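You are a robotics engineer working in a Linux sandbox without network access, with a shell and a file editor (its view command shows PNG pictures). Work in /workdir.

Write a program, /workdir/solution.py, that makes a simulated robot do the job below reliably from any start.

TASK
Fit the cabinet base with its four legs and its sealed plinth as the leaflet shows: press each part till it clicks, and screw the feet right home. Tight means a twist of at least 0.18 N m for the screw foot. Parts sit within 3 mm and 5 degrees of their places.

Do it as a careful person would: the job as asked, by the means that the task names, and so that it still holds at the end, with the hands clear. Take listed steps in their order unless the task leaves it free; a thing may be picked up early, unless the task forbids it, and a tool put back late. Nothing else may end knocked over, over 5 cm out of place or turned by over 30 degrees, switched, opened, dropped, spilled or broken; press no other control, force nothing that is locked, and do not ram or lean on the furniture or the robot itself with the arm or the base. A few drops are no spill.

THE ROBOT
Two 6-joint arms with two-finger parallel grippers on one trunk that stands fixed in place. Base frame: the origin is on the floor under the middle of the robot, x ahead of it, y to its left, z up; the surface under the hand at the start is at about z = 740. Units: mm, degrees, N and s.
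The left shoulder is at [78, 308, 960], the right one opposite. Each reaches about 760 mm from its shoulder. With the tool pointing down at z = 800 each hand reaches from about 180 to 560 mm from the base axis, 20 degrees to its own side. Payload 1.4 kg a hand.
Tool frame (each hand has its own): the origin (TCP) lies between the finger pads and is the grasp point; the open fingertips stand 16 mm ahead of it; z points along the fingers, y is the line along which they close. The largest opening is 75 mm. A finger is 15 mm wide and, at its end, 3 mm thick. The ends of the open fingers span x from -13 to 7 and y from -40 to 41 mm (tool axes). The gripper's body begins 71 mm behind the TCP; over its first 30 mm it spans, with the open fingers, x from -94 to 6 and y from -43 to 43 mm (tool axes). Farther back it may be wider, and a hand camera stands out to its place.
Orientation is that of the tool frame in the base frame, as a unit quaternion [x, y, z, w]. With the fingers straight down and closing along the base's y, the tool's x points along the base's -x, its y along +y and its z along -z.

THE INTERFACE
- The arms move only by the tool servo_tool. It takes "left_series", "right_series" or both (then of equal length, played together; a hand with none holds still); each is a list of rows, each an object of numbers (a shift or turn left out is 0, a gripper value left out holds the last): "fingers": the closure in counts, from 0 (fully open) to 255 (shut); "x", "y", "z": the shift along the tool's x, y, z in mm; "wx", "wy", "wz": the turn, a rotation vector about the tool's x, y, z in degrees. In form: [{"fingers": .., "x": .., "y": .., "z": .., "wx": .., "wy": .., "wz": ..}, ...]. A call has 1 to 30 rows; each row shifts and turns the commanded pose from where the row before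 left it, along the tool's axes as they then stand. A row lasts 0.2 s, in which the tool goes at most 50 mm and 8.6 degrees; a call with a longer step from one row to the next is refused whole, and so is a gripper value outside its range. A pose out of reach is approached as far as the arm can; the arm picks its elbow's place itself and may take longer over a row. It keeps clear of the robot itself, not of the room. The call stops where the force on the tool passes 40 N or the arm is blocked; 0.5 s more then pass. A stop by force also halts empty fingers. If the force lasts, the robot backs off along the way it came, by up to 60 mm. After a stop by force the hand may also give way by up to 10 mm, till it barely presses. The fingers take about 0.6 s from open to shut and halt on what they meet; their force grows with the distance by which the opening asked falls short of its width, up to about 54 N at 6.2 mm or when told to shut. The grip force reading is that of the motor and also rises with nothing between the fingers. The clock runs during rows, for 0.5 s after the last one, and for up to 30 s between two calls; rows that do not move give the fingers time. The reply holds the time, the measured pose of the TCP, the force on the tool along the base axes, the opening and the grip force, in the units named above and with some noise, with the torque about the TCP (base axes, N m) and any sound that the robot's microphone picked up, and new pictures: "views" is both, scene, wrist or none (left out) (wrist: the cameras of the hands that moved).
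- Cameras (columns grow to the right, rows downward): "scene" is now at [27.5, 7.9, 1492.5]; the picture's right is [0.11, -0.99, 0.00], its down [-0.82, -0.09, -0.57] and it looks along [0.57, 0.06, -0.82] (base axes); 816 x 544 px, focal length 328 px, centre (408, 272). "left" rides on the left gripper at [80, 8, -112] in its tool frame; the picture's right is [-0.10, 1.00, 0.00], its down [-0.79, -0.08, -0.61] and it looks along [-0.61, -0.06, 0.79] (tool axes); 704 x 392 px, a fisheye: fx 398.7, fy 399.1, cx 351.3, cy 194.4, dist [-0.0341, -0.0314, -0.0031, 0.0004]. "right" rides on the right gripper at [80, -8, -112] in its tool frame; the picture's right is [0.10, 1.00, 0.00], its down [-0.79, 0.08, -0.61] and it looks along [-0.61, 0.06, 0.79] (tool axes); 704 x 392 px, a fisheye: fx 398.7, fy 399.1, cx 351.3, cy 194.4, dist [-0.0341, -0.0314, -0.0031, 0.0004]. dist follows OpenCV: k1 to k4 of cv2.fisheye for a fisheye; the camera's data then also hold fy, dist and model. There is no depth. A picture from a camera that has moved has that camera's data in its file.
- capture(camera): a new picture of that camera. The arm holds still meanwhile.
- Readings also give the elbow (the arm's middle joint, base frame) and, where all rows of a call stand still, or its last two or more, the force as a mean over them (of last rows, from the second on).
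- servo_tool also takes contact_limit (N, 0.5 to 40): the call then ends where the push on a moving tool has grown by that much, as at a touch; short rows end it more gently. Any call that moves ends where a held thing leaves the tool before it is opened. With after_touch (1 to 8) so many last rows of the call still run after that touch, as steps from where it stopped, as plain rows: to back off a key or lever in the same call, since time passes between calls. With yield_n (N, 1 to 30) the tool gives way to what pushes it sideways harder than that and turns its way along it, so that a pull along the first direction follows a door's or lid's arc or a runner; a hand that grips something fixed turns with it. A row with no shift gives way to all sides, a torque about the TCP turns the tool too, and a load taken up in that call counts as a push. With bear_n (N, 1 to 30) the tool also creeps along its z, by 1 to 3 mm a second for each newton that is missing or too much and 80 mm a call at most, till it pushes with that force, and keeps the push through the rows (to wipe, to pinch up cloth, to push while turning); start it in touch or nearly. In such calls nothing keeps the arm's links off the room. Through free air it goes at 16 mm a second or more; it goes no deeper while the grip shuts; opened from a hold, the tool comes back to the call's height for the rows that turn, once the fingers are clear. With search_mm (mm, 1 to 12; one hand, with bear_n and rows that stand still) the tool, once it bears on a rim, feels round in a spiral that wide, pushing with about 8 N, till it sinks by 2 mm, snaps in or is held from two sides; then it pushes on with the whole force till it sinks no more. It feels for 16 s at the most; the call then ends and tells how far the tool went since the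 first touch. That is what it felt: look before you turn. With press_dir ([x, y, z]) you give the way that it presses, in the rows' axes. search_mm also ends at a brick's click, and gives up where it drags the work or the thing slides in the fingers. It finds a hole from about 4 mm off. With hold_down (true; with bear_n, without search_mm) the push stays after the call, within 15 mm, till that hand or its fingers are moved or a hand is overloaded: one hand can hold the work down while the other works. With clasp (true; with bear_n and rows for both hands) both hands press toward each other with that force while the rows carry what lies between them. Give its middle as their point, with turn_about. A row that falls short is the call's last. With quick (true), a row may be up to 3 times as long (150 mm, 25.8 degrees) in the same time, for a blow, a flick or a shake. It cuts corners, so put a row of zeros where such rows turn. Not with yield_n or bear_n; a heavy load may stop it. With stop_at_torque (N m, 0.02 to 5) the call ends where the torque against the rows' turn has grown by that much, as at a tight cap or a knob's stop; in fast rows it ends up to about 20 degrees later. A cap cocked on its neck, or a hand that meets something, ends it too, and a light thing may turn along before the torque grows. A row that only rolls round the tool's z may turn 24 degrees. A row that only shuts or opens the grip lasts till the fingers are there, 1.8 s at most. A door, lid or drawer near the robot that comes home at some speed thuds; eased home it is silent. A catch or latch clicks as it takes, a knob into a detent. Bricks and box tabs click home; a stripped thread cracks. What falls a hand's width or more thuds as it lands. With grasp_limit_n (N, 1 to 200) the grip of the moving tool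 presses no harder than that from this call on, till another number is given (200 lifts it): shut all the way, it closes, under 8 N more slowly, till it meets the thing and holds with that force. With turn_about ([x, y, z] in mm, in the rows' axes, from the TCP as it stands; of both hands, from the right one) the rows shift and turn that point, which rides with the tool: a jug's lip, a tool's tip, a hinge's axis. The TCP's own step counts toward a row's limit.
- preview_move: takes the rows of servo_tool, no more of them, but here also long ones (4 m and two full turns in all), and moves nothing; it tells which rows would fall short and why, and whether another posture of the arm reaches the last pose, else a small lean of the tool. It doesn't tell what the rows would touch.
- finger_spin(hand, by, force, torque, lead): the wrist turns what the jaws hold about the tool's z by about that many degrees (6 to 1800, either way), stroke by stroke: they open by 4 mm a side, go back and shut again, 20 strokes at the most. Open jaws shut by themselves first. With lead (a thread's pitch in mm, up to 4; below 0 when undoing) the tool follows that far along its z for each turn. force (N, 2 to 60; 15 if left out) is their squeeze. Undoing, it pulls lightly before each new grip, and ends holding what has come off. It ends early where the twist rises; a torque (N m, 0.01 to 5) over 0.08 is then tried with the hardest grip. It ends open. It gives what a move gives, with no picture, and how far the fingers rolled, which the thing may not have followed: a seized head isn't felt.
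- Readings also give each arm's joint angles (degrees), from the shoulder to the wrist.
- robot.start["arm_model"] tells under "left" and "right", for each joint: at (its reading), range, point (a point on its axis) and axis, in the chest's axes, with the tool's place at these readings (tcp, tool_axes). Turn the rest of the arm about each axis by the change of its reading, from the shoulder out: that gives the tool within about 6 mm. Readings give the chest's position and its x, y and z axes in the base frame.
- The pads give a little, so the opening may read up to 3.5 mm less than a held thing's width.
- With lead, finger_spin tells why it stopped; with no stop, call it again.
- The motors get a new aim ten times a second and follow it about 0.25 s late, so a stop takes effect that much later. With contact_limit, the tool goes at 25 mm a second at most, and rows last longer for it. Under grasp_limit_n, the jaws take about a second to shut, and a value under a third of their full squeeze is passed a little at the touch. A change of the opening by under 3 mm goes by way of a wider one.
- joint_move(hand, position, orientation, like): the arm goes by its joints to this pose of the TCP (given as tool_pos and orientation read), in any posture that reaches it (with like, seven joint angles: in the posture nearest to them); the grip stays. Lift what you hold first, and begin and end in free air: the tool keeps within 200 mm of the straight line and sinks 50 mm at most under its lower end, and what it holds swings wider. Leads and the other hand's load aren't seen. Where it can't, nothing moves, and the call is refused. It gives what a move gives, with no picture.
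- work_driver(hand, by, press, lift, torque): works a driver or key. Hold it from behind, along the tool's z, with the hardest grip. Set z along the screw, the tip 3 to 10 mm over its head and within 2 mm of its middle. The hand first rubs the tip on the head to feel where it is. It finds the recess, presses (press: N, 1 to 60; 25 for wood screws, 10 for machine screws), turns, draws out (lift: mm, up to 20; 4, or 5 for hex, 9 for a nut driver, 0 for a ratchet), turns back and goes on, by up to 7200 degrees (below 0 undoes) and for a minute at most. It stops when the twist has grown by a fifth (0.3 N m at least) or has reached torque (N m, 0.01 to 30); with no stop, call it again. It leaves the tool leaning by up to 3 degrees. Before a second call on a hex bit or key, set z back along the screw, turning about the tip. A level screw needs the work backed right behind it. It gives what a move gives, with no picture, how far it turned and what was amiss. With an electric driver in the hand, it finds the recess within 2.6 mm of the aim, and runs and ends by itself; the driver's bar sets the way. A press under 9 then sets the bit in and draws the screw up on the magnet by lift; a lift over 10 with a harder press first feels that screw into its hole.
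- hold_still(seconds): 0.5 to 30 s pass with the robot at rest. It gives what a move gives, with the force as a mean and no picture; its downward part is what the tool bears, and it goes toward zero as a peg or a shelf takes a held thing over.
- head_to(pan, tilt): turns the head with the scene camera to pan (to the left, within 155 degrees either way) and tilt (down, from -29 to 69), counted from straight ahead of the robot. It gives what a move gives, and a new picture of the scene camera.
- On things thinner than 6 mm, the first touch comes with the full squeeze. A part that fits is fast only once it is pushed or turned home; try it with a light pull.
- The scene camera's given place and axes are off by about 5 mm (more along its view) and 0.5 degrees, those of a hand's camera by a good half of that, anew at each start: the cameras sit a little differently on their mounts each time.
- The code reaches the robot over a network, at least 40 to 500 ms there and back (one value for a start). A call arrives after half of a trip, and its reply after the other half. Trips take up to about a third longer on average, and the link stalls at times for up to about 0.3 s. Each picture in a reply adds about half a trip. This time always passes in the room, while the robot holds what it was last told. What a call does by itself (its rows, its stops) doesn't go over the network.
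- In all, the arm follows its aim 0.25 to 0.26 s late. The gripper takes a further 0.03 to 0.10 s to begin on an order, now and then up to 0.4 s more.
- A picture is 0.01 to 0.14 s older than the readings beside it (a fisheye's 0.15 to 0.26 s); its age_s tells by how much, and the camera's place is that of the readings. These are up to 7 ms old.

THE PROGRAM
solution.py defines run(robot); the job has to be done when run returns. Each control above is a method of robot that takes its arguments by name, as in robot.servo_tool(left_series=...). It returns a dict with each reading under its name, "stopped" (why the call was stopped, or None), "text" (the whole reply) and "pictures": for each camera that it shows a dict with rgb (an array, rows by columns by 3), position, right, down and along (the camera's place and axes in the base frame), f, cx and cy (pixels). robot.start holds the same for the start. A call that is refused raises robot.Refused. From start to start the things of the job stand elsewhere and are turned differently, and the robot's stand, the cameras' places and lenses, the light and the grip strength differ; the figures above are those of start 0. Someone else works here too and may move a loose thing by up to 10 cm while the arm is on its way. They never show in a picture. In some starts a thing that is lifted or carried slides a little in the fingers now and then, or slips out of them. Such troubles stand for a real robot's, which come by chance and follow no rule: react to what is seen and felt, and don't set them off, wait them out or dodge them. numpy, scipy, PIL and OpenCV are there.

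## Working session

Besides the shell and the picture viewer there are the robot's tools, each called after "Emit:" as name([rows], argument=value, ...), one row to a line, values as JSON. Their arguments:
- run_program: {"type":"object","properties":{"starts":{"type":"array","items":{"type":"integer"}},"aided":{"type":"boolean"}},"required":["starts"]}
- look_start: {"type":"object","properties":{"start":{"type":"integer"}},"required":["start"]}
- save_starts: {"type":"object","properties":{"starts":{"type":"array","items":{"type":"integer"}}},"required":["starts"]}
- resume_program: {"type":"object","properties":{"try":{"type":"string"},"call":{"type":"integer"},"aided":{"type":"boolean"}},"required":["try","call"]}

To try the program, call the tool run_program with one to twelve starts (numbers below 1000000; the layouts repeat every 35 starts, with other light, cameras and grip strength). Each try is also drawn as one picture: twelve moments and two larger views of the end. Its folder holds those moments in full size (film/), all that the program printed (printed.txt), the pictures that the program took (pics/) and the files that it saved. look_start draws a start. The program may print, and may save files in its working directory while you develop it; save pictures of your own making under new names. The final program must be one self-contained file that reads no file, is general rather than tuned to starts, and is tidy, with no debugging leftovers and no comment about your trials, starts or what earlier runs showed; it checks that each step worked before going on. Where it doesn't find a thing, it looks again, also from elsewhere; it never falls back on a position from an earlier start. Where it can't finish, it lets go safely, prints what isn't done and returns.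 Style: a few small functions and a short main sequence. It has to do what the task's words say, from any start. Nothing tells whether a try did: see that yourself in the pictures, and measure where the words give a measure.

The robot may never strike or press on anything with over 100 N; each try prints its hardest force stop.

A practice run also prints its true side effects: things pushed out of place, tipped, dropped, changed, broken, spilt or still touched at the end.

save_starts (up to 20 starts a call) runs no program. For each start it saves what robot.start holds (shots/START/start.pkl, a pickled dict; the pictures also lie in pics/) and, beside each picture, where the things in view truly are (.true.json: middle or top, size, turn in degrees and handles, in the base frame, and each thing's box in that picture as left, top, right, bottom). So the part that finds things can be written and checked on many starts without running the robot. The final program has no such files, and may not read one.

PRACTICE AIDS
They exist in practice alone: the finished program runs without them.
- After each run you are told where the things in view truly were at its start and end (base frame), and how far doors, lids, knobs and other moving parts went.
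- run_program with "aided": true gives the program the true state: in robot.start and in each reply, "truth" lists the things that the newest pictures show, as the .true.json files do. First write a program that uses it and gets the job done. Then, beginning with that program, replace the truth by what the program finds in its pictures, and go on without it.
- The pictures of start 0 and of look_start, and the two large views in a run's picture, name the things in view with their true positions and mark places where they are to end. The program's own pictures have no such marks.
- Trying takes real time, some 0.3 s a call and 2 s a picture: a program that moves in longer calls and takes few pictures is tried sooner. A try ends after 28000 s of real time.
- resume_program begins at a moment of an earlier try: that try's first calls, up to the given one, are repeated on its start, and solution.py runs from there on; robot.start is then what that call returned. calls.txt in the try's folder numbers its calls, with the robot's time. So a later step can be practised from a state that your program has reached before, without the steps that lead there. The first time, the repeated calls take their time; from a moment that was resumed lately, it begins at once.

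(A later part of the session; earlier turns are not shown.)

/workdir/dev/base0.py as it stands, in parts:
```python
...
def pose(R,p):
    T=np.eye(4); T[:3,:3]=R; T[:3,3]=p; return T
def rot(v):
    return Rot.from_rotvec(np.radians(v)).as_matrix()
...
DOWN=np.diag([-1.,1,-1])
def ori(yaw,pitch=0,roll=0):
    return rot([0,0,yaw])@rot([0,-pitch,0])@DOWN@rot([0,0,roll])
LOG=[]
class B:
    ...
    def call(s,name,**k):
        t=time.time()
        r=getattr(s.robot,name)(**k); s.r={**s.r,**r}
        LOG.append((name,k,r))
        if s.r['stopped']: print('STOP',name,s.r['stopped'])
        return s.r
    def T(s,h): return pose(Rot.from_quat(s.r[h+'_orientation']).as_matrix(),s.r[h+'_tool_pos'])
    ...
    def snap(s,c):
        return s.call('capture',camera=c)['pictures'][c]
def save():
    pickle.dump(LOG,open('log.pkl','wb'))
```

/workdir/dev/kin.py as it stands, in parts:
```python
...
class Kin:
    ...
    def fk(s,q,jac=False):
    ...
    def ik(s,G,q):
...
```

View /tmp/m0.png

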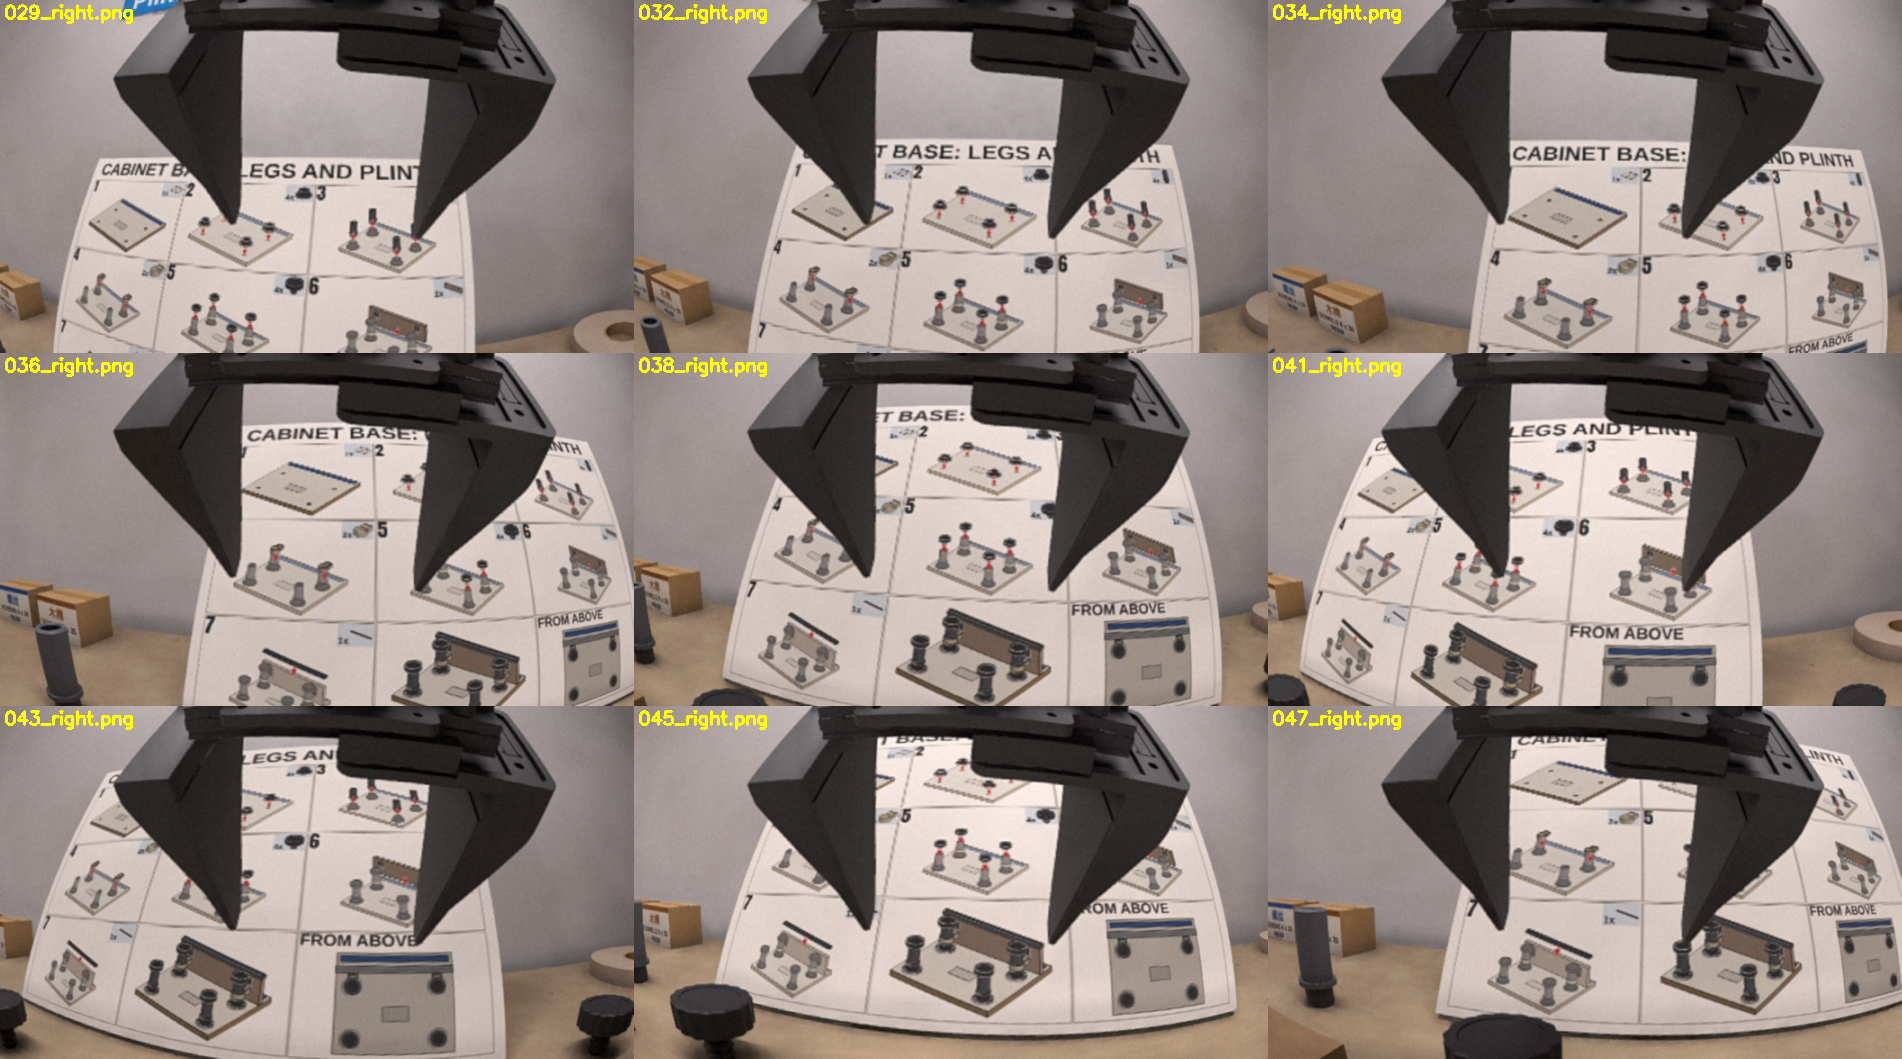

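View /tmp/m1.png

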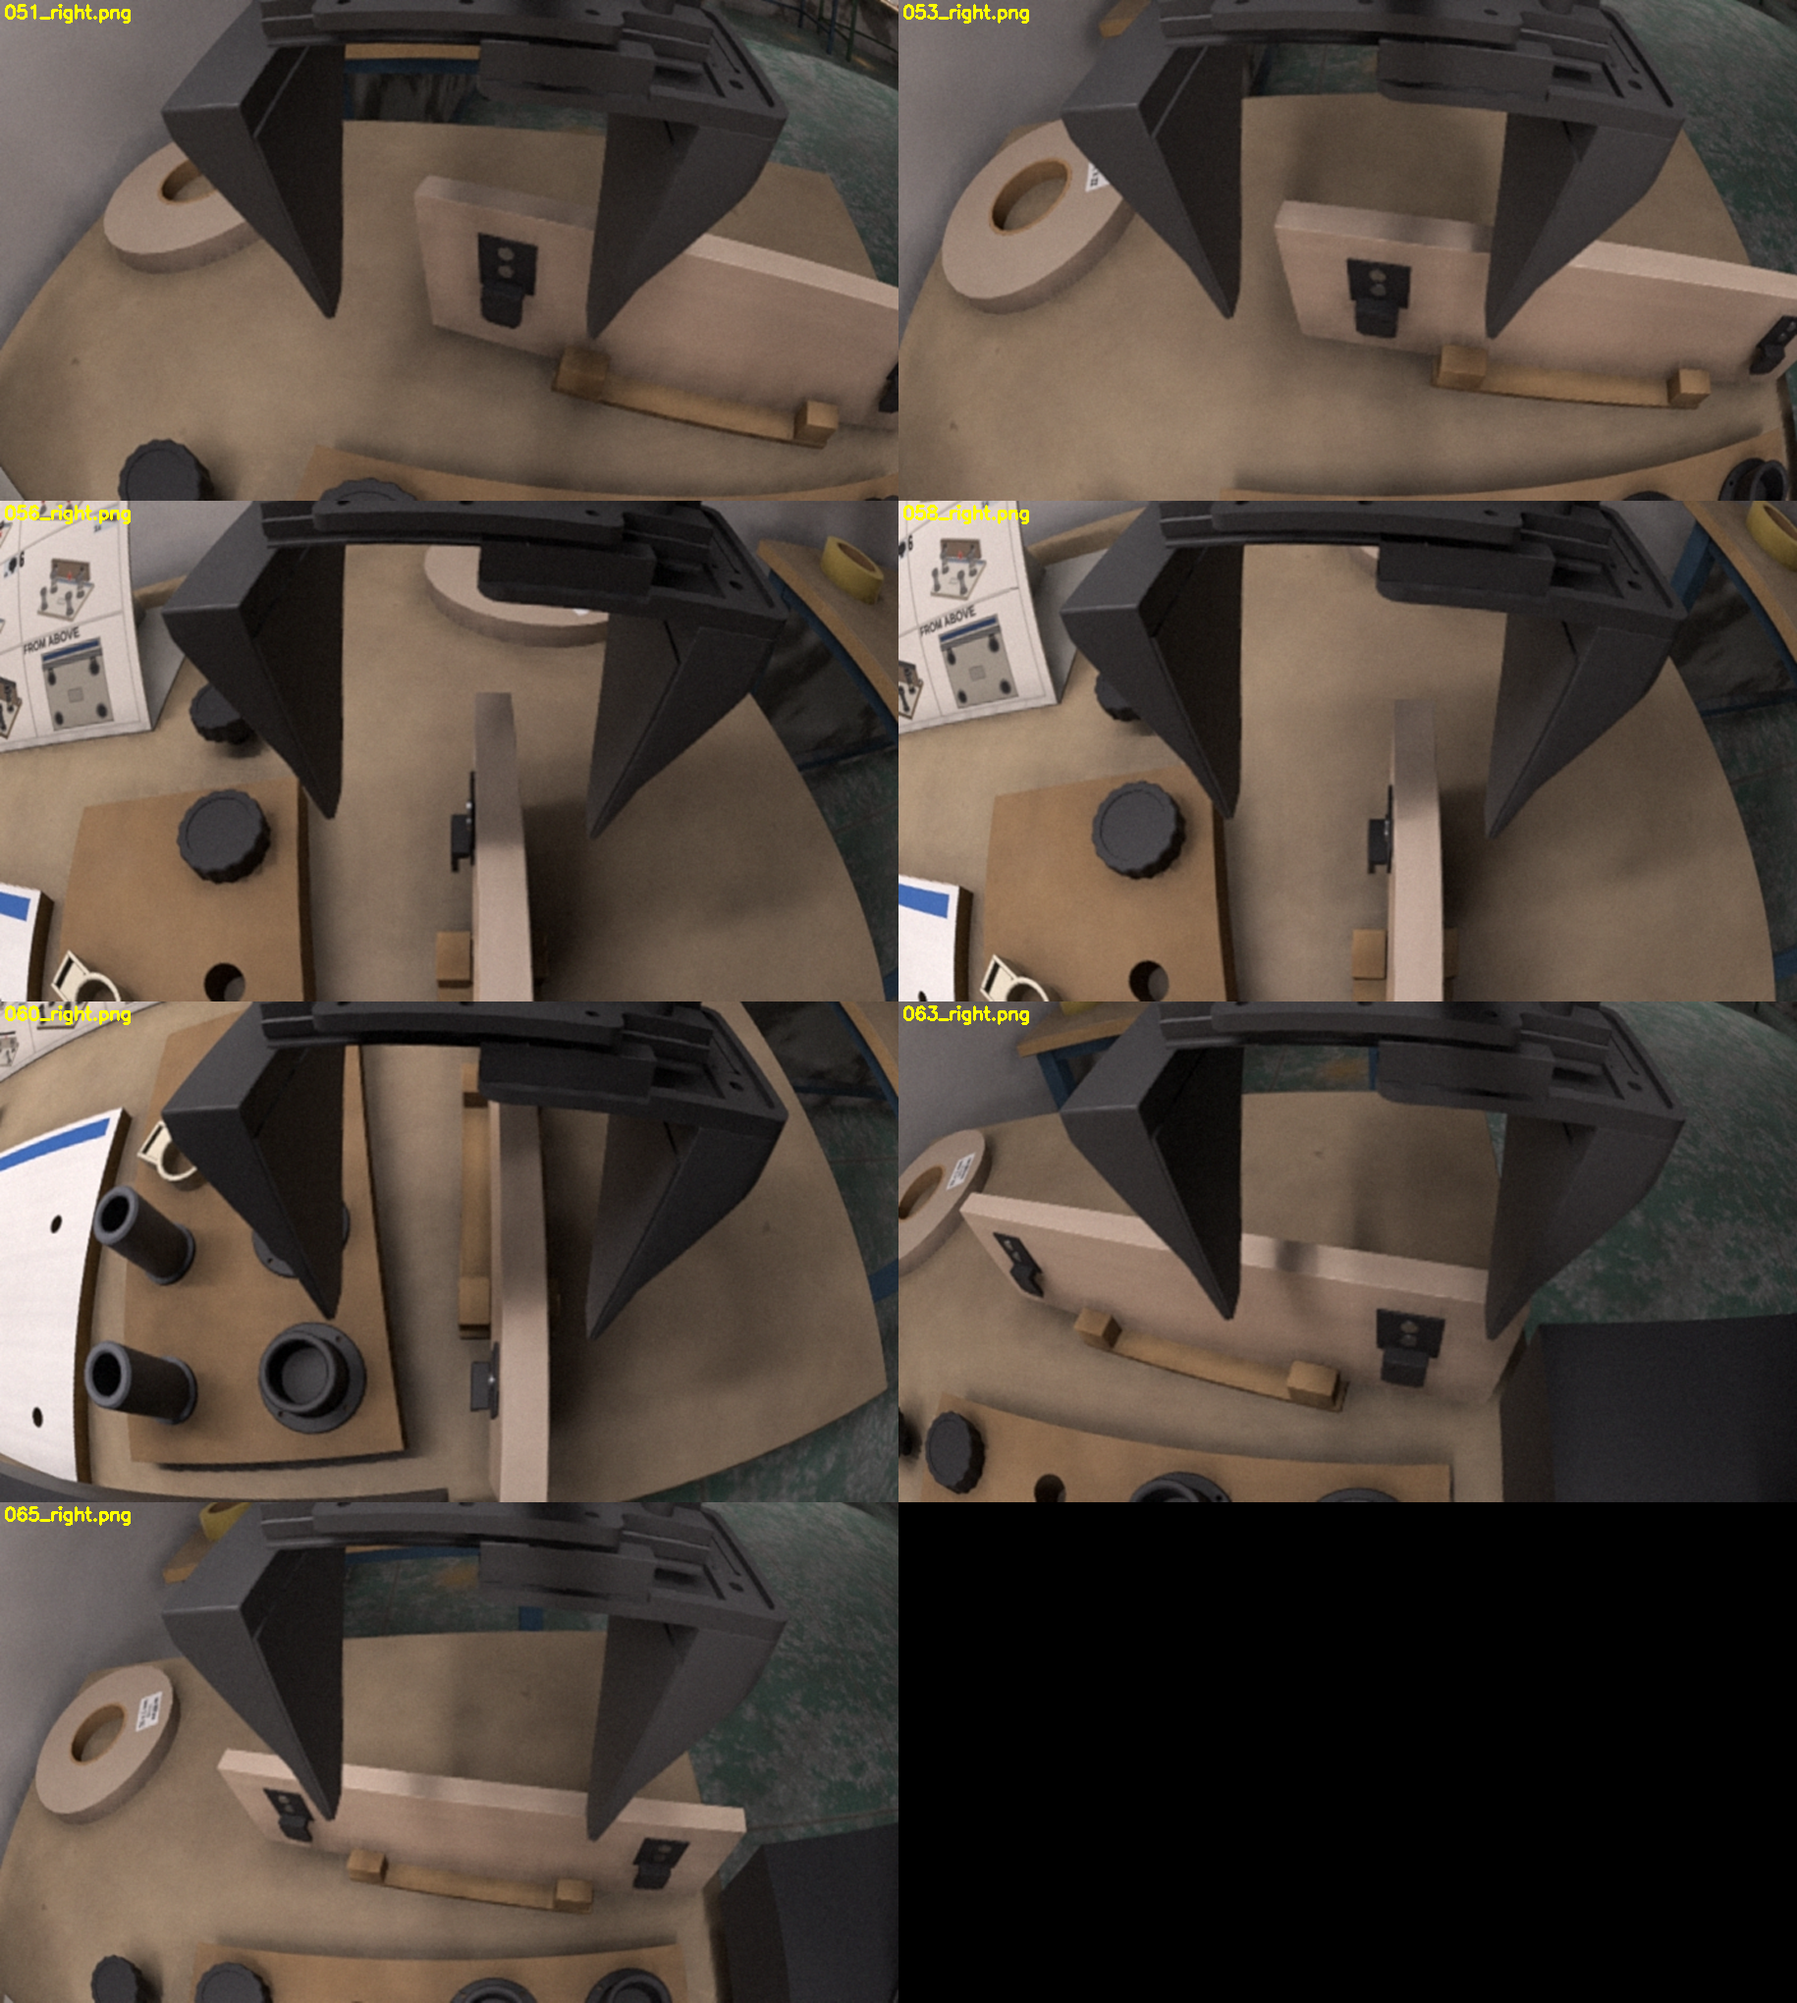

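View /tmp/m2.png

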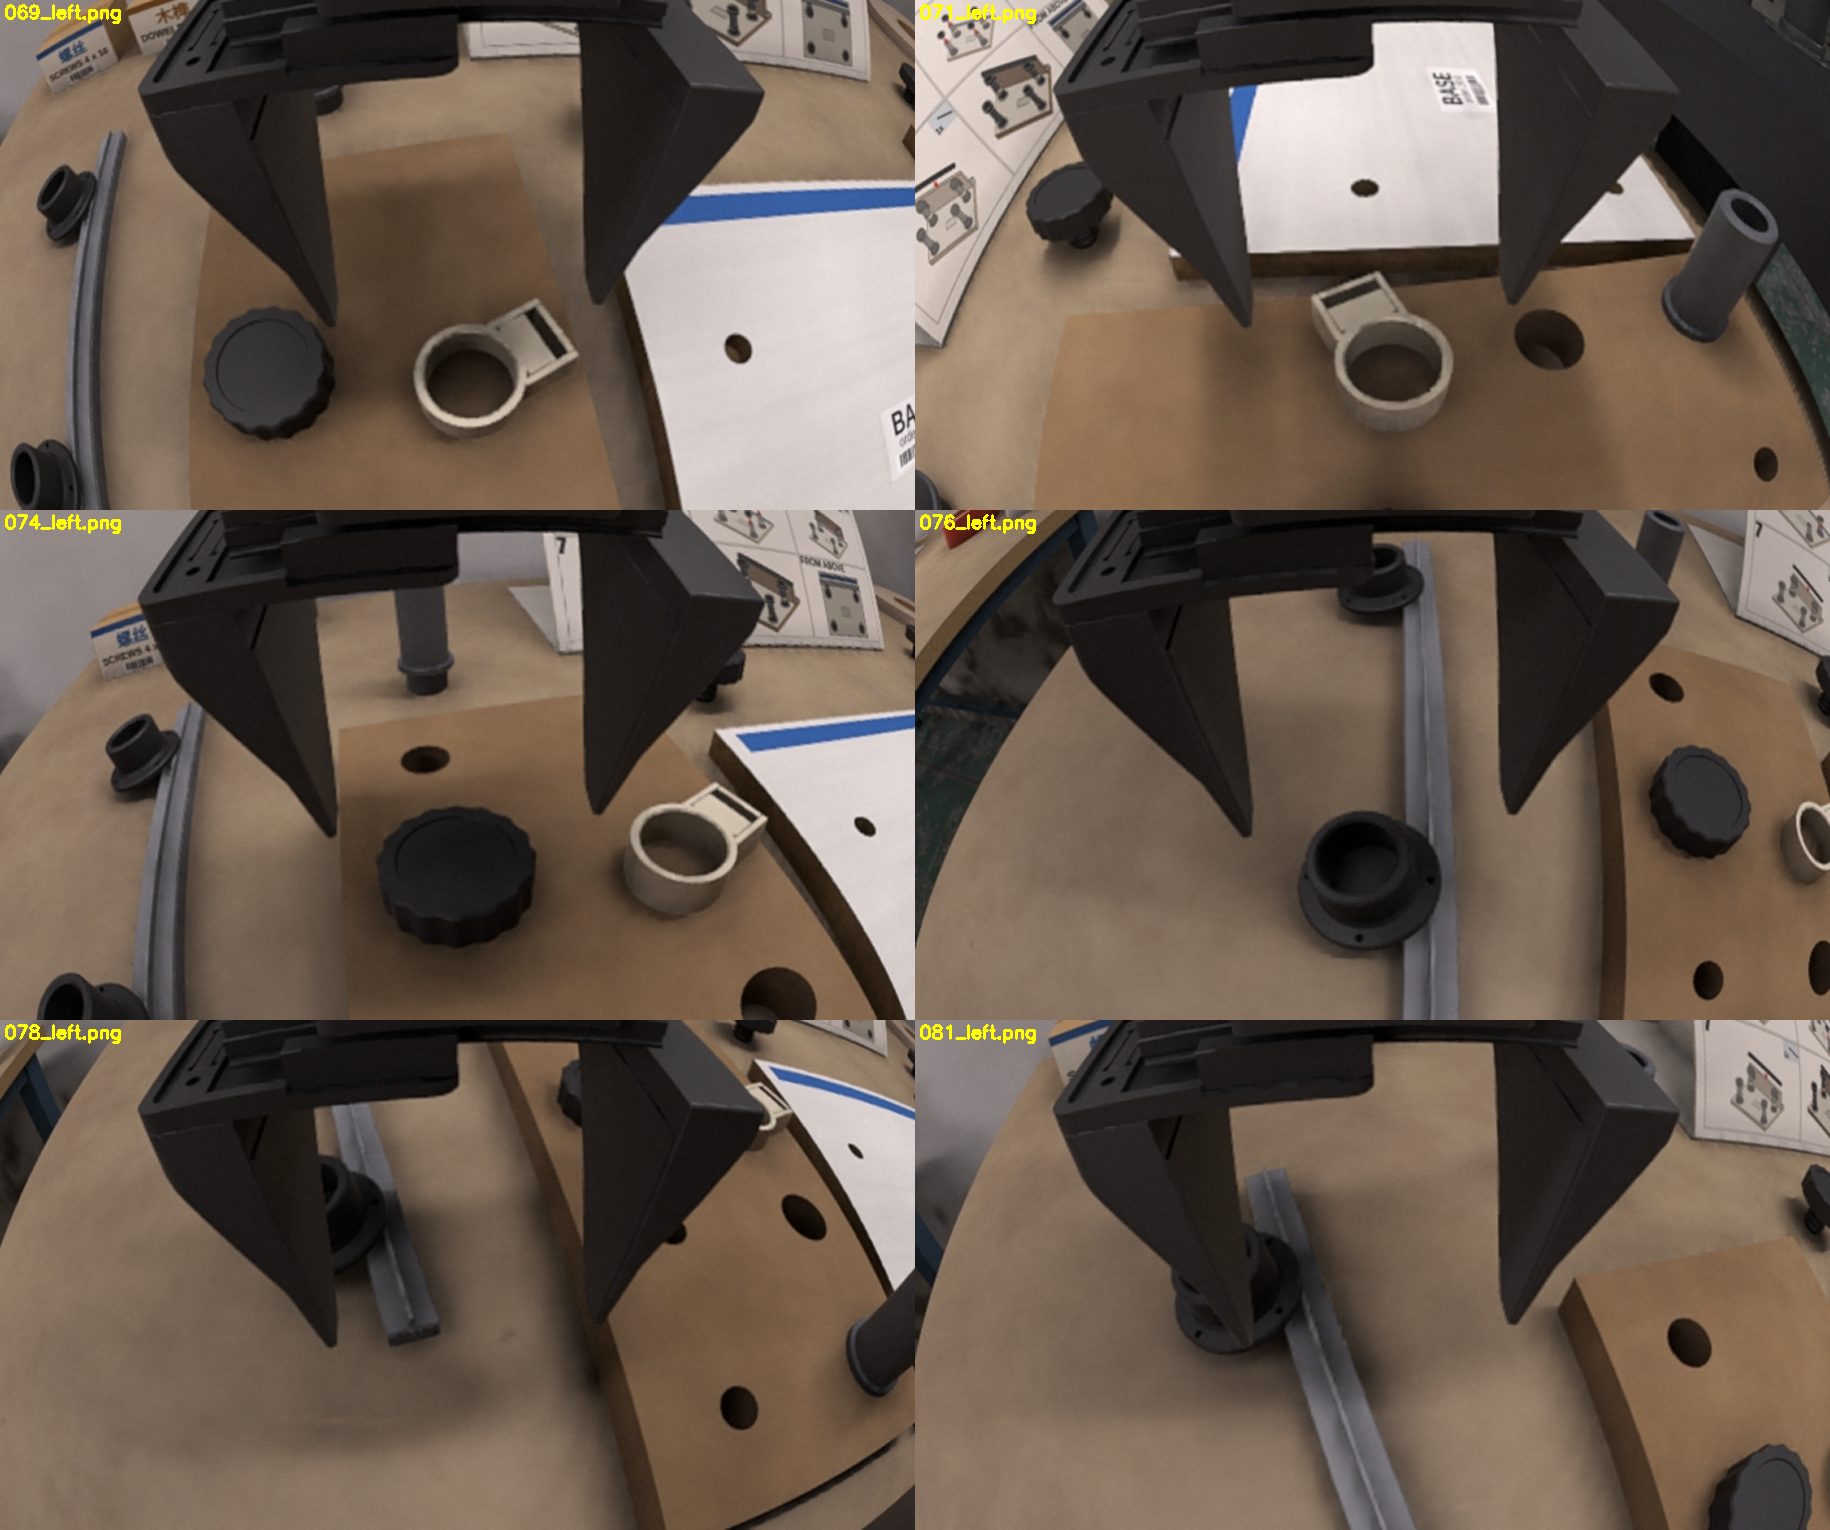

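View /tmp/m.png

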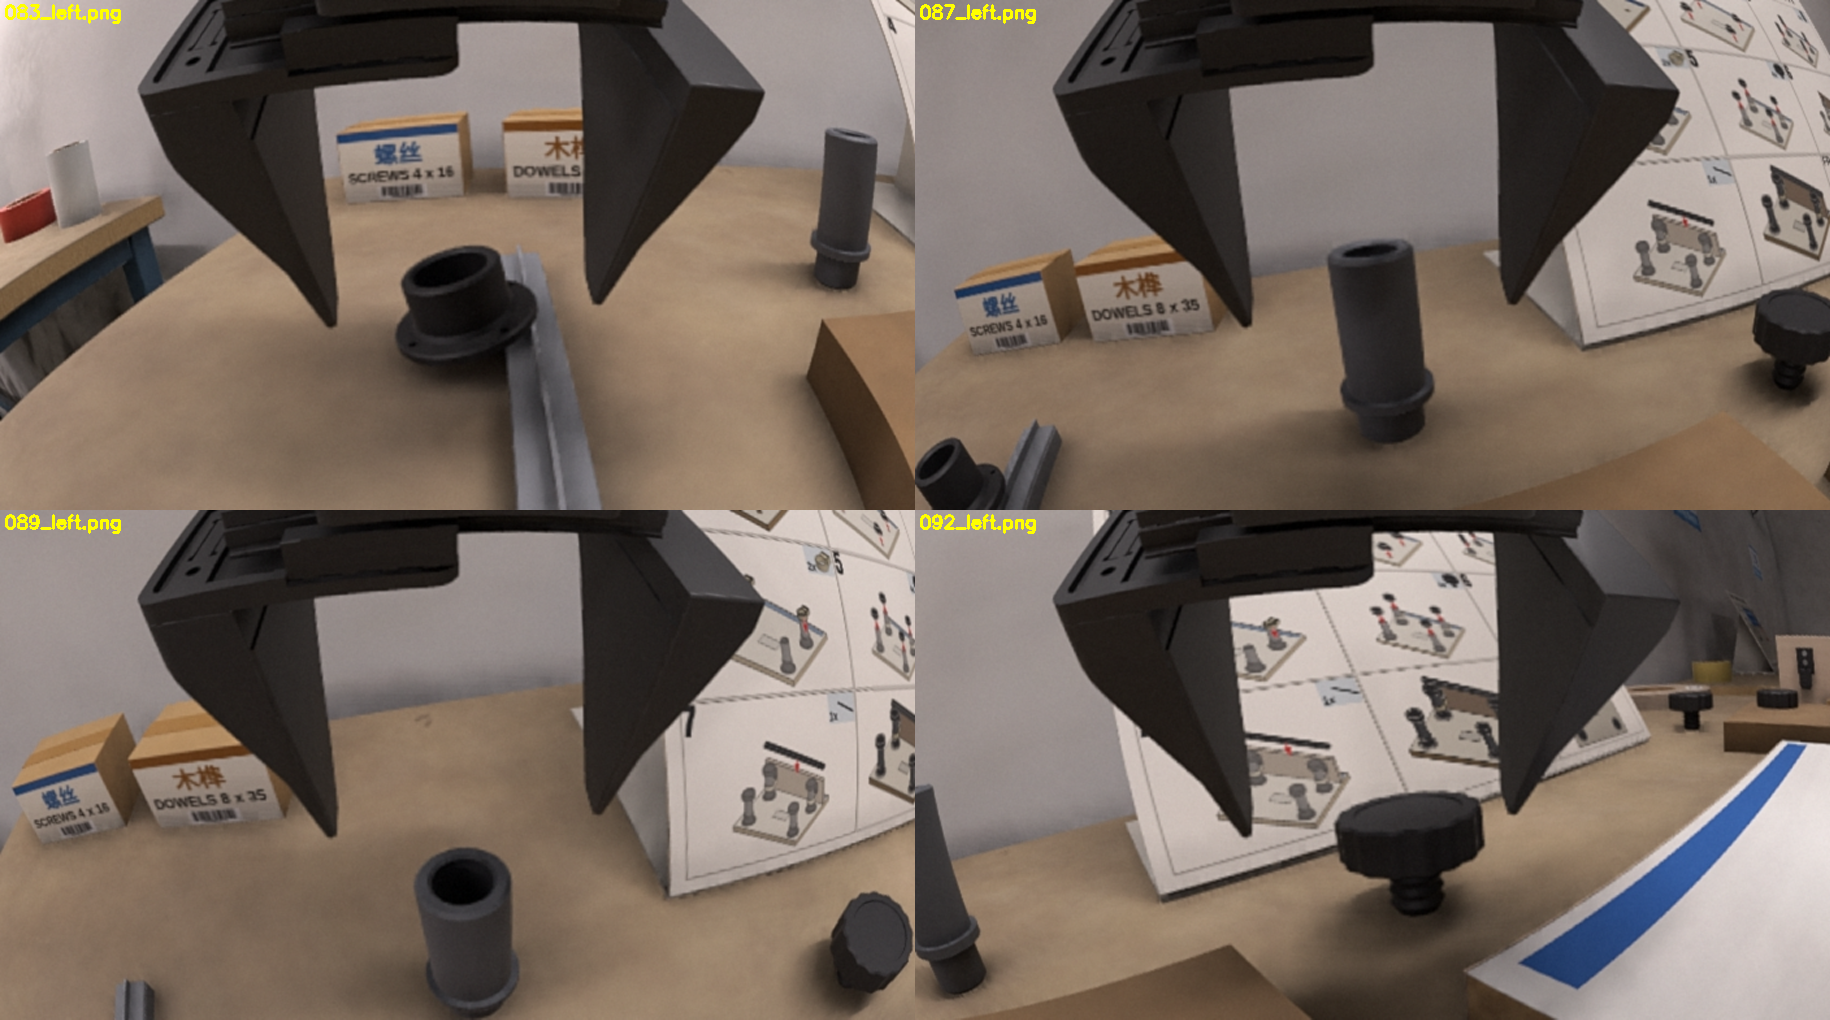

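```bash
cd /workdir; cat > dev/base1.py <<'E'
IDX=[0,1,3,4,5,6]
class B1(B):
    def __init__(s,robot):
        B.__init__(s,robot)
        s.K={h:Kin(robot.start['arm_model'][h]) for h in ('left','right')}
        s.cmd={h:s.T(h) for h in s.K}
        s.qc={h:s.q(h) for h in s.K}
        LOG.append(('start',{},robot.start))
    def q(s,h): return np.array(s.r[h+'_joint angles'])[IDX]
    def jgo(s,h,G,fingers=None):
        K=s.K[h]; q,e=K.ik(G,s.qc[h])
        if e>1: q,e=K.ik(G,[30,20,90,60,90,0])
        if e>1 or (q<K.range[:,0]+3).any() or (q>K.range[:,1]-3).any() or q[2]<25: return False
        n=int(np.ceil(np.abs(q-s.qc[h]).max()/4))+1
        rows=[]
        for i in range(1,n+1):
            N=K.fk(s.qc[h]+(q-s.qc[h])*i/n); rows+=s.rows(s.cmd[h],N,45,8); s.cmd[h]=N
        if fingers is not None: rows[0]['fingers']=fingers
        rows.append({'x':0})
        for i in range(0,len(rows),30): s.call('servo_tool',**{h+'_series':rows[i:i+30]})
        LOG.append(('cmd',{'h':h,'q':q,'from':s.qc[h]},{}))
        s.qc[h]=q
        print(h,q,s.q(h)-q)
        return True
E
cat dev/base0.py dev/kin.py dev/base1.py > solution.py; cat >> solution.py <<'E'
def run(robot):
    b=B1(robot); rng=np.random.default_rng(1)
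    c=np.array([t for t in robot.start['truth'] if 'panel' in t['name']][0]['centre'])
    park={'left':pose(ori(80),[110,580,1000]),'right':pose(ori(-80),[110,-580,1000])}
    for h in park: b.jgo(h,park[h])
    b.snap('scene')
    for h,sg in (('left',1),('right',-1)):
        n=0
        while n<26:
            R=rot([0,0,-sg*rng.uniform(-50,130)])@rot([rng.uniform(-25,25),-rng.uniform(-15,30),0])@DOWN
            d=R@np.array([-.45,0,.89]); 
            cam=c+np.r_[rng.uniform(-30,30,2),0]-d*rng.uniform(300,430)
            p=cam-R@np.array([80,0,-112])
            if p[2]<870 or p[0]<220 or p[1]*sg<-120: continue
            if b.jgo(h,pose(R,p),fingers=255 if n%2 else 0): b.snap(h); n+=1
        b.jgo(h,park[h],0)
    save()
E
```

```text
(no output)
```

Emit:
run_program(starts=[6,15,29], aided=true)

```text
start 6: the program ran to its end; ended at 310 s after 124 calls; force stops 0; side effects: none; picture: runs/005_start6/film.png
truly, at the start (base frame, mm): cabinet base panel middle [477.0, 3.0, 749.0], turned -90.0 degrees; plinth clip middle [498.0, 234.0, 773.0], turned 156.0 degrees; plinth clip middle [438.0, -209.0, 773.0], turned 151.0 degrees; plinth board middle [490.0, -455.0, 792.0], turned -176.0 degrees; leg socket middle [543.0, 379.0, 757.0], turned 103.0 degrees; leg tube middle [297.0, 225.0, 786.0], turned -91.0 degrees; screw foot middle [458.0, 307.0, 762.0], turned -91.0 degrees; leg socket middle [289.0, -293.0, 771.0], turned -92.0 degrees; leg tube middle [292.0, -208.0, 786.0], turned -92.0 degrees; screw foot middle [449.0, -298.0, 762.0], turned -92.0 degrees; leg socket middle [613.0, 246.0, 757.0], turned 149.0 degrees; leg tube middle [377.0, 223.0, 786.0], turned -91.0 degrees; screw foot middle [359.0, 397.0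, 759.0], turned -89.0 degrees; leg socket middle [369.0, -295.0, 771.0], turned -92.0 degrees; leg tube middle [372.0, -210.0, 786.0], turned -92.0 degrees; screw foot middle [657.0, -272.0, 759.0], turned -105.0 degrees
truly, at the end (base frame, mm): cabinet base panel middle [477.0, 3.0, 749.0], turned -90.0 degrees; plinth clip middle [498.0, 234.0, 773.0], turned 156.0 degrees; plinth clip middle [438.0, -209.0, 773.0], turned 151.0 degrees; plinth board middle [490.0, -455.0, 792.0], turned -176.0 degrees; leg socket middle [543.0, 379.0, 757.0], turned 103.0 degrees; leg tube middle [297.0, 225.0, 786.0], turned -91.0 degrees; screw foot middle [458.0, 307.0, 762.0], turned -91.0 degrees; leg socket middle [289.0, -293.0, 771.0], turned -92.0 degrees; leg tube middle [292.0, -208.0, 786.0], turned -92.0 degrees; screw foot middle [449.0, -298.0, 762.0], turned -92.0 degrees; leg socket middle [613.0, 246.0, 757.0], turned 149.0 degrees; leg tube middle [377.0, 223.0, 786.0], turned -91.0 degrees; screw foot middle [359.0, 397.0, 759.0], turned -89.0 degrees; leg socket middle [369.0, -295.0, 771.0], turned -92.0 degrees; leg tube middle [372.0, -210.0, 786.0], turned -92.0 degrees; screw foot middle [657.0, -272.0, 759.0], turned -105.0 degrees
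 101.  -74.3] [-0.5  1.  -0.3  0.3 -0.6  0.2]
left [ 49.2  44.1  62.6  65.8 111.1 -18.4] [-0.4  0.8 -0.4  0.4 -0.6 -0.4]
left [46.2 38.4 58.7 77.8 99.  45.9] [ 0.1  0.9  0.1 -0.1  0.1 -0.5]
left [ 25.6  20.5 104.4  37.   75.4  66.2] [-0.1  0.9 -0.6  0.9  0.3 -0.5]
left [ 28.3  22.5 102.6  36.1  71.7  15.5] [-0.6 -0.4  0.2  0.2  0.2  0.3]
left [ 59.9  25.1  81.1  66.5 110.4  59.6] [-0.5 -0.8  0.3 -0.3 -0.5 -0.6]
left [-79.9  12.5  86.1  81.4  90.    0.1] [ 0.3  0.9 -0.4 -0.3  0.5  0.4]
right [ 20.5   5.7 116.1  31.8  79.5 -61.3] [-0.1  0.7 -0.6  0.5  0.3  0.3]
right [28.4 45.2 53.3 74.3 77.8 40.8] [-0.2 -0.5  0.2 -0.   0.5 -0.3]
right [ 19.1  11.9 110.9  30.6  72.2 -76.6] [ 0.3  0.9 -0.6  0.6  0.3  0.3]
right [ 33.5   7.9 108.5  43.2  90.1 -32.8] [-0.3  0.6  0.6 -0.5 -0.6 -0.6]
right [ 31.   43.6  49.1  82.5  89.8 -41.7] [ 0.3 -0.9  0.9 -0.7 -0.2  0.4]
right [ 47.1  41.8  56.5  80.1 100.4  50.1] [-0.3  0.6  0.1 -0.  -0.6 -0.5]
right [26.7 34.  78.9 55.1 73.2 -6.7] [ 0.3  0.8 -0.   0.1  0.7  0.3]
right [22.1 35.6 70.9 65.  69.4 43.7] [ 0.5 -0.5  0.3 -0.1  0.7 -0.3]
right [22.8 36.5 60.6 77.2 67.3 22.1] [ 0.  -0.7  0.7 -0.4  0.5  0.4]
right [ 12.4  41.7  56.7  82.9  66.  -65.5] [ 0.4 -0.9  0.7 -0.5  0.4  0.4]
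right [ 47.5  40.3  70.5  56.3 105.7  58.4] [-0.2  1.  -0.5  0.5 -0.5 -0.5]
right [ 53.2  27.5  81.4  62.1 107.2  35.1] [-0.1  0.8 -0.2 -0.2 -0.4  0.5]
right [ 22.6 -10.5 137.6  19.2  76.   18.1] [ 0.3  0.6 -0.5  0.7  0.5  0.3]
right [28.5 34.3 74.7 60.  77.9 47.8] [-0.1 -0.8  0.6 -0.4 -0.4 -0.3]
right [ 48.7  37.7  72.   63.2 109.3   4.3] [-0.1 -0.6  0.3 -0.1 -0.5  0.5]
right [26.1 54.  41.5 82.9 71.4 -1.8] [ 0.4 -0.9  0.4 -1.3  0.7  0.2]
right [ 21.8  27.9  85.5  55.   73.1 -57.1] [ 0.1  1.1 -0.5  0.5 -0.3  0.2]
right [ 22.9  25.8  86.6  55.4  76.7 -73.5] [-0.2  0.9 -0.2 -0.1 -0.4  0.3]
right [ 52.1  39.9  71.1  64.9 113.2  82.8] [-0.3 -0.7  0.6 -0.5 -0.6 -0.7]
right [ 47.   30.2  65.   78.4 106.9 -40.8] [ 0.2  0.4  1.2 -1.   0.3  0.1]
right [45.8 29.6 66.8 74.6 94.6 56. ] [ 0.3  0.5  0.2 -0.2  0.4 -0.5]
right [ 43.9  22.8  85.7  61.9 101.6   7.3] [ 0.5  0.8 -0.3  0.2 -0.4  0.5]
right [  9.6  27.2  87.   62.5  58.8 -53.2] [ 0.3 -0.6  0.6 -0.7  0.4  0.2]
right [ 64.7  35.3  74.5  70.7 119.9  70.9] [-0.3 -0.6  0.7 -0.6 -0.8 -0.6]
right [ 15.9  10.8 108.8  41.3  66.8  -7.9] [ 0.5  0.7 -0.4  0.2  0.8  0.4]
right [ 46.4  39.3  67.3  63.2 105.   17.5] [-0.1 -0.8  0.9 -0.7 -0.7 -0.5]
right [-79.9  12.5  86.1  81.4  90.    0.1] [ 0.6  0.9 -0.1 -0.8  0.6  0.4]

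start 15: the program ran to its end; ended at 330 s after 125 calls; force stops 0; side effects: none; picture: runs/005_start15/film.png
truly, at the start (base frame, mm): cabinet base panel middle [373.0, -37.0, 749.0], turned -91.0 degrees; plinth clip middle [462.0, 184.0, 773.0], turned 80.0 degrees; plinth clip middle [464.0, -290.0, 773.0], turned -110.0 degrees; plinth board middle [398.0, -465.0, 792.0], turned -179.0 degrees; leg socket middle [442.0, 346.0, 757.0], turned 179.0 degrees; leg tube middle [275.0, 180.0, 786.0], turned -90.0 degrees; screw foot middle [701.0, 257.0, 759.0], turned -157.0 degrees; leg socket middle [251.0, -340.0, 771.0], turned -98.0 degrees; leg tube middle [264.0, -256.0, 786.0], turned -98.0 degrees; screw foot middle [562.0, -286.0, 760.0], turned -161.0 degrees; leg socket middle [586.0, 29.0, 757.0], turned -18.0 degrees; leg tube middle [284.0, 348.0, 779.0], turned -92.0 degrees; screw foot middle [515.0, 265.0, 762.0], turned -90.0 degrees; leg socket middle [375.0, -548.0, 757.0], turned -13.0 degrees; leg tube middle [704.0, -289.0, 779.0], turned 74.0 degrees; screw foot middle [489.0, -375.0, 762.0], turned -98.0 degrees
truly, at the end (base frame, mm): cabinet base panel middle [373.0, -37.0, 749.0], turned -91.0 degrees; plinth clip middle [462.0, 184.0, 773.0], turned 80.0 degrees; plinth clip middle [464.0, -290.0, 773.0], turned -110.0 degrees; plinth board middle [398.0, -465.0, 792.0], turned -179.0 degrees; leg socket middle [442.0, 346.0, 757.0], turned 179.0 degrees; leg tube middle [275.0, 180.0, 786.0], turned -90.0 degrees; screw foot middle [701.0, 257.0, 759.0], turned -157.0 degrees; leg socket middle [251.0, -340.0, 771.0], turned -98.0 degrees; leg tube middle [264.0, -256.0, 786.0], turned -98.0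 degrees; screw foot middle [562.0, -286.0, 760.0], turned -161.0 degrees; leg socket middle [586.0, 29.0, 757.0], turned -18.0 degrees; leg tube middle [284.0, 348.0, 779.0], turned -92.0 degrees; screw foot middle [515.0, 265.0, 762.0], turned -90.0 degrees; leg socket middle [375.0, -548.0, 757.0], turned -13.0 degrees; leg tube middle [704.0, -289.0, 779.0], turned 74.0 degrees; screw foot middle [489.0, -375.0, 762.0], turned -98.0 degrees
  71.3 101.5 -60.7] [-0.2  0.6 -0.6  0.  -0.5  0.8]
left [ 63.   39.2  70.7  68.  112.3  -3.6] [-0.1 -0.6  0.   0.7 -0.7 -0.2]
left [ 60.7  30.9  70.6  75.8 100.   60.6] [ 0.2  0.7 -0.1 -0.2  0.3 -0.4]
left [ 25.7  43.9  57.3  84.5  67.9 -99.4] [ 0.3 -1.   0.9 -0.5  0.2  0.3]
left [ 41.    6.5 122.4  29.9  80.6  81. ] [-0.3  0.5 -0.4  0.4 -0.5 -0.6]
left [ 43.6   9.3 120.2  27.5  77.2  30.4] [-0.4 -0.6  1.   0.1  0.2  0.4]
left [-79.9  12.5  86.1  81.4  90.    0.1] [ 0.3  0.2  0.7 -0.7 -0.4  0.5]
right [ 20.2 -19.8 138.1  35.3  79.4 -61.6] [-0.2  0.   0.3  0.   0.2  0.6]
right [30.7 17.4 96.1 58.9 78.1 43.1] [-0.1 -0.8  0.9 -0.8  0.1 -0.5]
right [42.6 31.  81.4 67.2 92.1 61.2] [-0.3 -1.   1.2 -1.  -0.6 -0.4]
right [ 18.2 -12.4 135.1  31.   71.8 -77.5] [ 0.8  0.5 -0.5  0.4  0.5  0.8]
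right [50.6 28.2 70.2 82.9 95.4 71.8] [-0.1 -0.7  0.4 -0.4 -0.3 -0.4]
right [41.9 27.7 85.  67.  92.6 56.4] [ 0.4 -0.1 -0.4  0.4  0.5  0.4]
right [30.7 25.5 83.6 69.3 82.9 -5. ] [ 0.4  0.5  1.  -0.7  0.4  0.4]
right [ 39.9 -16.  130.6  45.2  92.3 -26.9] [-0.2  0.3 -0.2  0.3 -0.5  0.4]
right [ 34.2  15.1  92.2  67.9  90.  -38.5] [ 0.2 -0.7  0.8 -0.7  0.4  0.4]
right [ 55.1  18.   92.5  69.3 100.5  58.2] [-0.5 -0.5 -0.  -0.1 -0.6 -0.8]
right [ 28.6  10.2 112.5  44.9  73.7  -4.7] [ 0.2  0.5 -0.3  0.3  0.5  0.2]
right [ 34.1  33.1  73.9  72.1  85.1 -44.8] [-0.5 -1.2  1.3 -0.8 -0.6  0.2]
right [ 22.5  10.5 106.3  54.6  69.4  44.1] [ 0.3  0.8 -0.4  0.2  0.3 -0.7]
right [23.4  9.7 98.3 66.1 67.4 22.8] [-0.3  0.5  0.4 -0.2  0.1  0. ]
right [  9.6  15.1  96.5  71.   66.1 -68.6] [ 0.1 -0.4  0.8 -0.7  0.1  0.1]
right [ 37.7  14.2  85.   77.8  94.1 -72.9] [-0.5  0.3  1.3 -0.8 -0.6  0. ]
right [ 55.4  19.4 102.3  47.6 107.3  66.4] [-0.3 -0.8 -0.1 -0.  -0.5 -0.3]
right [55.4 30.9 72.  79.3 99.6 80.8] [-0.2 -1.1  1.2 -0.9  0.3 -0.4]
right [34.  27.6 85.1 66.  80.8  9.6] [ 0.3  1.2 -1.1  0.5  0.3  0.4]
right [ 31.1  10.  108.8  49.8  78.4  50.4] [ 0.2  0.8 -0.5  0.6  0.2 -0.6]
right [ 57.3  17.4 102.3  56.3 110.1  13.4] [-0.2 -0.5  0.4 -0.4 -0.7  0.5]
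right [27.6 23.3 92.  62.5 71.4 -0.2] [ 0.3 -0.5  0.5 -0.8  0.3  0.2]
right [ 22.1   4.1 116.3  47.9  73.1 -56.8] [ 0.3  0.7 -0.3  0.2 -0.4  0.3]
right [ 23.7   1.8 116.6  49.1  76.9 -72.8] [-0.1  0.7 -0.1 -0.7 -0.4  0.6]
right [ 61.4  20.8 100.6  58.7 113.6  93. ] [-0.3 -1.1  1.1 -0.6 -0.6 -0.6]
right [ 55.9   8.1  94.6  73.7 107.7 -31.4] [ 0.2  0.5  0.6 -0.6  0.3  0.2]
right [-79.9  12.5  86.1  81.4  90.    0.1] [ 0.6  0.1  0.3 -0.6  0.3 -0.1]

start 29: the program ran to its end; ended at 318 s after 125 calls; force stops 0; side effects: none; picture: runs/005_start29/film.png
truly, at the start (base frame, mm): cabinet base panel middle [436.0, 5.0, 749.0], turned -93.0 degrees; plinth clip middle [512.0, 234.0, 773.0], turned 80.0 degrees; plinth clip middle [519.0, -239.0, 773.0], turned -66.0 degrees; plinth board middle [503.0, -519.0, 786.0], turned -13.0 degrees; leg socket middle [519.0, 386.0, 757.0], turned -24.0 degrees; leg tube middle [325.0, 230.0, 786.0], turned -90.0 degrees; screw foot middle [485.0, 315.0, 762.0], turned -90.0 degrees; leg socket middle [289.0, -313.0, 771.0], turned -89.0 degrees; leg tube middle [287.0, -228.0, 786.0], turned -89.0 degrees; screw foot middle [634.0, -128.0, 759.0], turned 160.0 degrees; leg socket middle [633.0, 209.0, 757.0], turned 13.0 degrees; leg tube middle [405.0, 230.0, 786.0], turned -90.0 degrees; screw foot middle [623.0, 307.0, 760.0], turned -154.0 degrees; leg socket middle [369.0, -311.0, 771.0], turned -89.0 degrees; leg tube middle [367.0, -226.0, 786.0], turned -89.0 degrees; screw foot middle [772.0, -226.0, 759.0], turned -69.0 degrees
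truly, at the end (base frame, mm): cabinet base panel middle [436.0, 5.0, 749.0], turned -93.0 degrees; plinth clip middle [512.0, 234.0, 773.0], turned 80.0 degrees; plinth clip middle [519.0, -239.0, 773.0], turned -66.0 degrees; plinth board middle [503.0, -519.0, 786.0], turned -13.0 degrees; leg socket middle [519.0, 386.0, 757.0], turned -24.0 degrees; leg tube middle [325.0, 230.0, 786.0], turned -90.0 degrees; screw foot middle [485.0, 315.0, 762.0], turned -90.0 degrees; leg socket middle [289.0, -313.0, 771.0], turned -89.0 degrees; leg tube middle [287.0, -228.0, 786.0], turned -89.0 degrees; screw foot middle [634.0, -128.0, 759.0], turned 160.0 degrees; leg socket middle [633.0, 209.0, 757.0], turned 13.0 degrees; leg tube middle [405.0, 230.0, 786.0], turned -90.0 degrees; screw foot middle [623.0, 307.0, 760.0], turned -154.0 degrees; leg socket middle [369.0, -311.0, 771.0], turned -89.0 degrees; leg tube middle [367.0, -226.0, 786.0], turned -89.0 degrees; screw foot middle [772.0, -226.0, 759.0], turned -69.0 degrees
  0.2]
left [39.7 41.4 66.  65.6 91.8 50.7] [-0.3 -0.7  0.4 -0.2 -0.2 -0.1]
left [37.1 43.8 59.6 71.4 87.7 63.4] [ 0.3 -0.6  0.5 -0.3  0.5 -0.3]
left [ 46.2  38.3  69.2  70.  101.2 -70.8] [-0.4  1.1 -0.6  0.4 -0.6  0.4]
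left [ 53.1  37.3  73.9  62.7 111.6 -14.3] [-0.4  0.9 -0.6  0.5 -0.6 -0.3]
left [50.2 30.6 71.1 73.8 99.4 49.9] [ 0.1  0.9  0.2 -0.1  0.3 -0.3]
left [ 28.3  12.8 114.7  33.8  76.3  68.8] [ 0.3  1.  -0.6  0.2  0.6 -0.2]
left [-79.9  12.5  86.1  81.4  90.    0.1] [ 0.2  0.1  0.4 -0.3 -0.3  0.6]
right [ 58.6  41.1  72.5  71.6 115.5  43.9] [-0.1 -0.3  0.5 -0.  -0.4 -0.3]
right [ 60.    5.1 106.9  54.  106.6  59. ] [-0.4  0.6 -0.2  0.1  0.3 -0.7]
right [ 23.8  -2.5 124.5  31.   81.  -58.3] [ 0.5  0.7 -0.7  0.9  0.7  0.8]
right [31.2 34.9 70.6 66.8 78.1 43.7] [-0.3 -0.5  0.6 -0.6  0.4 -0.5]
right [41.2 52.5 45.  82.1 92.  59.8] [-0.4 -0.9  1.  -0.9 -0.5 -0.7]
right [ 22.    3.9 120.2  28.5  73.5 -74. ] [ 0.6  0.9 -0.5  0.4  0.8  0.8]
right [40.6 47.7 52.2 79.7 92.6 55.1] [-0.2 -1.   1.2 -0.7 -0.1 -0.2]
right [31.2 46.1 50.5 81.7 82.9 -4.5] [0.2 1.  0.  0.1 0.5 0.6]
right [ 38.3   1.1 115.9  42.8  91.7 -28.4] [-0.4  0.8 -0.5  0.5 -0.5  0.8]
right [ 34.1  33.2  66.3  75.7  90.  -38.6] [ 0.2 -0.4  0.4 -0.3  0.3  0.6]
right [ 51.4  34.8  68.   76.4 100.5  54.4] [-0.2 -0.3  0.1 -0.4 -0.4 -0.5]
right [29.6 25.9 91.5 49.9 73.9 -3.7] [ 0.4  0.6 -0.1  0.1  0.6  1. ]
right [24.6 26.5 85.  59.2 69.7 46.3] [ 0.3  0.2  0.9 -0.9  0.6 -0.4]
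right [25.3 26.4 76.2 70.6 67.6 24.9] [-0.2  0.3  1.3 -1.1  0.6  0.4]
right [ 14.   30.6  74.8  75.3  66.  -63.9] [ 0.4 -0.6  0.4 -0.4  0.5  0.9]
right [ 51.7  34.5  79.9  53.9 106.6  62.6] [-0.2 -0.4 -0.7  0.6 -0.3 -0.3]
right [ 58.3  23.1  87.8  61.8 107.9  40.4] [-0.4  1.2 -0.6 -0.4 -0.4  0.8]
right [33.9 47.7 52.1 78.8 80.8  9.6] [ 0.5 -0.8  1.2 -0.8  0.8  1. ]
right [ 27.5 -19.9 144.3  21.   78.8  22.2] [ 0.7  0.7 -0.6  0.4  0.7  0.1]
right [31.6 26.1 87.3 55.  78.5 50.9] [-0.3 -0.9  1.4 -1.1  0.4 -0.4]
right [ 53.1  32.3  80.7  61.5 109.7   9. ] [-0.3 -0.3  0.3 -0.4 -0.4  0.6]
right [28.6 41.3 63.9 72.3 71.5  0.8] [ 0.3 -0.7  0.9 -0.8  0.6  0.9]
right [ 24.4  19.6  97.4  50.6  73.6 -54.4] [ 0.6  1.2 -1.   0.7 -0.2  0.7]
right [ 25.7  17.6  98.   51.5  77.4 -70.7] [-0.3  0.7 -0.4 -0.3 -0.3  0.4]
right [ 56.6  35.1  79.   63.8 113.5  87.8] [-0.2 -0.2  0.4 -0.4 -0.5 -0.4]
right [ 51.7  24.1  74.   76.9 107.4 -35.9] [ 0.4  1.4 -0.4  0.1  0.6  0.8]
right [-79.9  12.5  86.1  81.4  90.    0.1] [ 0.2  0.1  0.6 -1.   0.4 -0.4]
```

```bash
cd /workdir; ls runs; grep -h STOP runs/00[567]*/printed.txt
```

```text
003_start24
004_start24
005_start15
005_start29
005_start6
```

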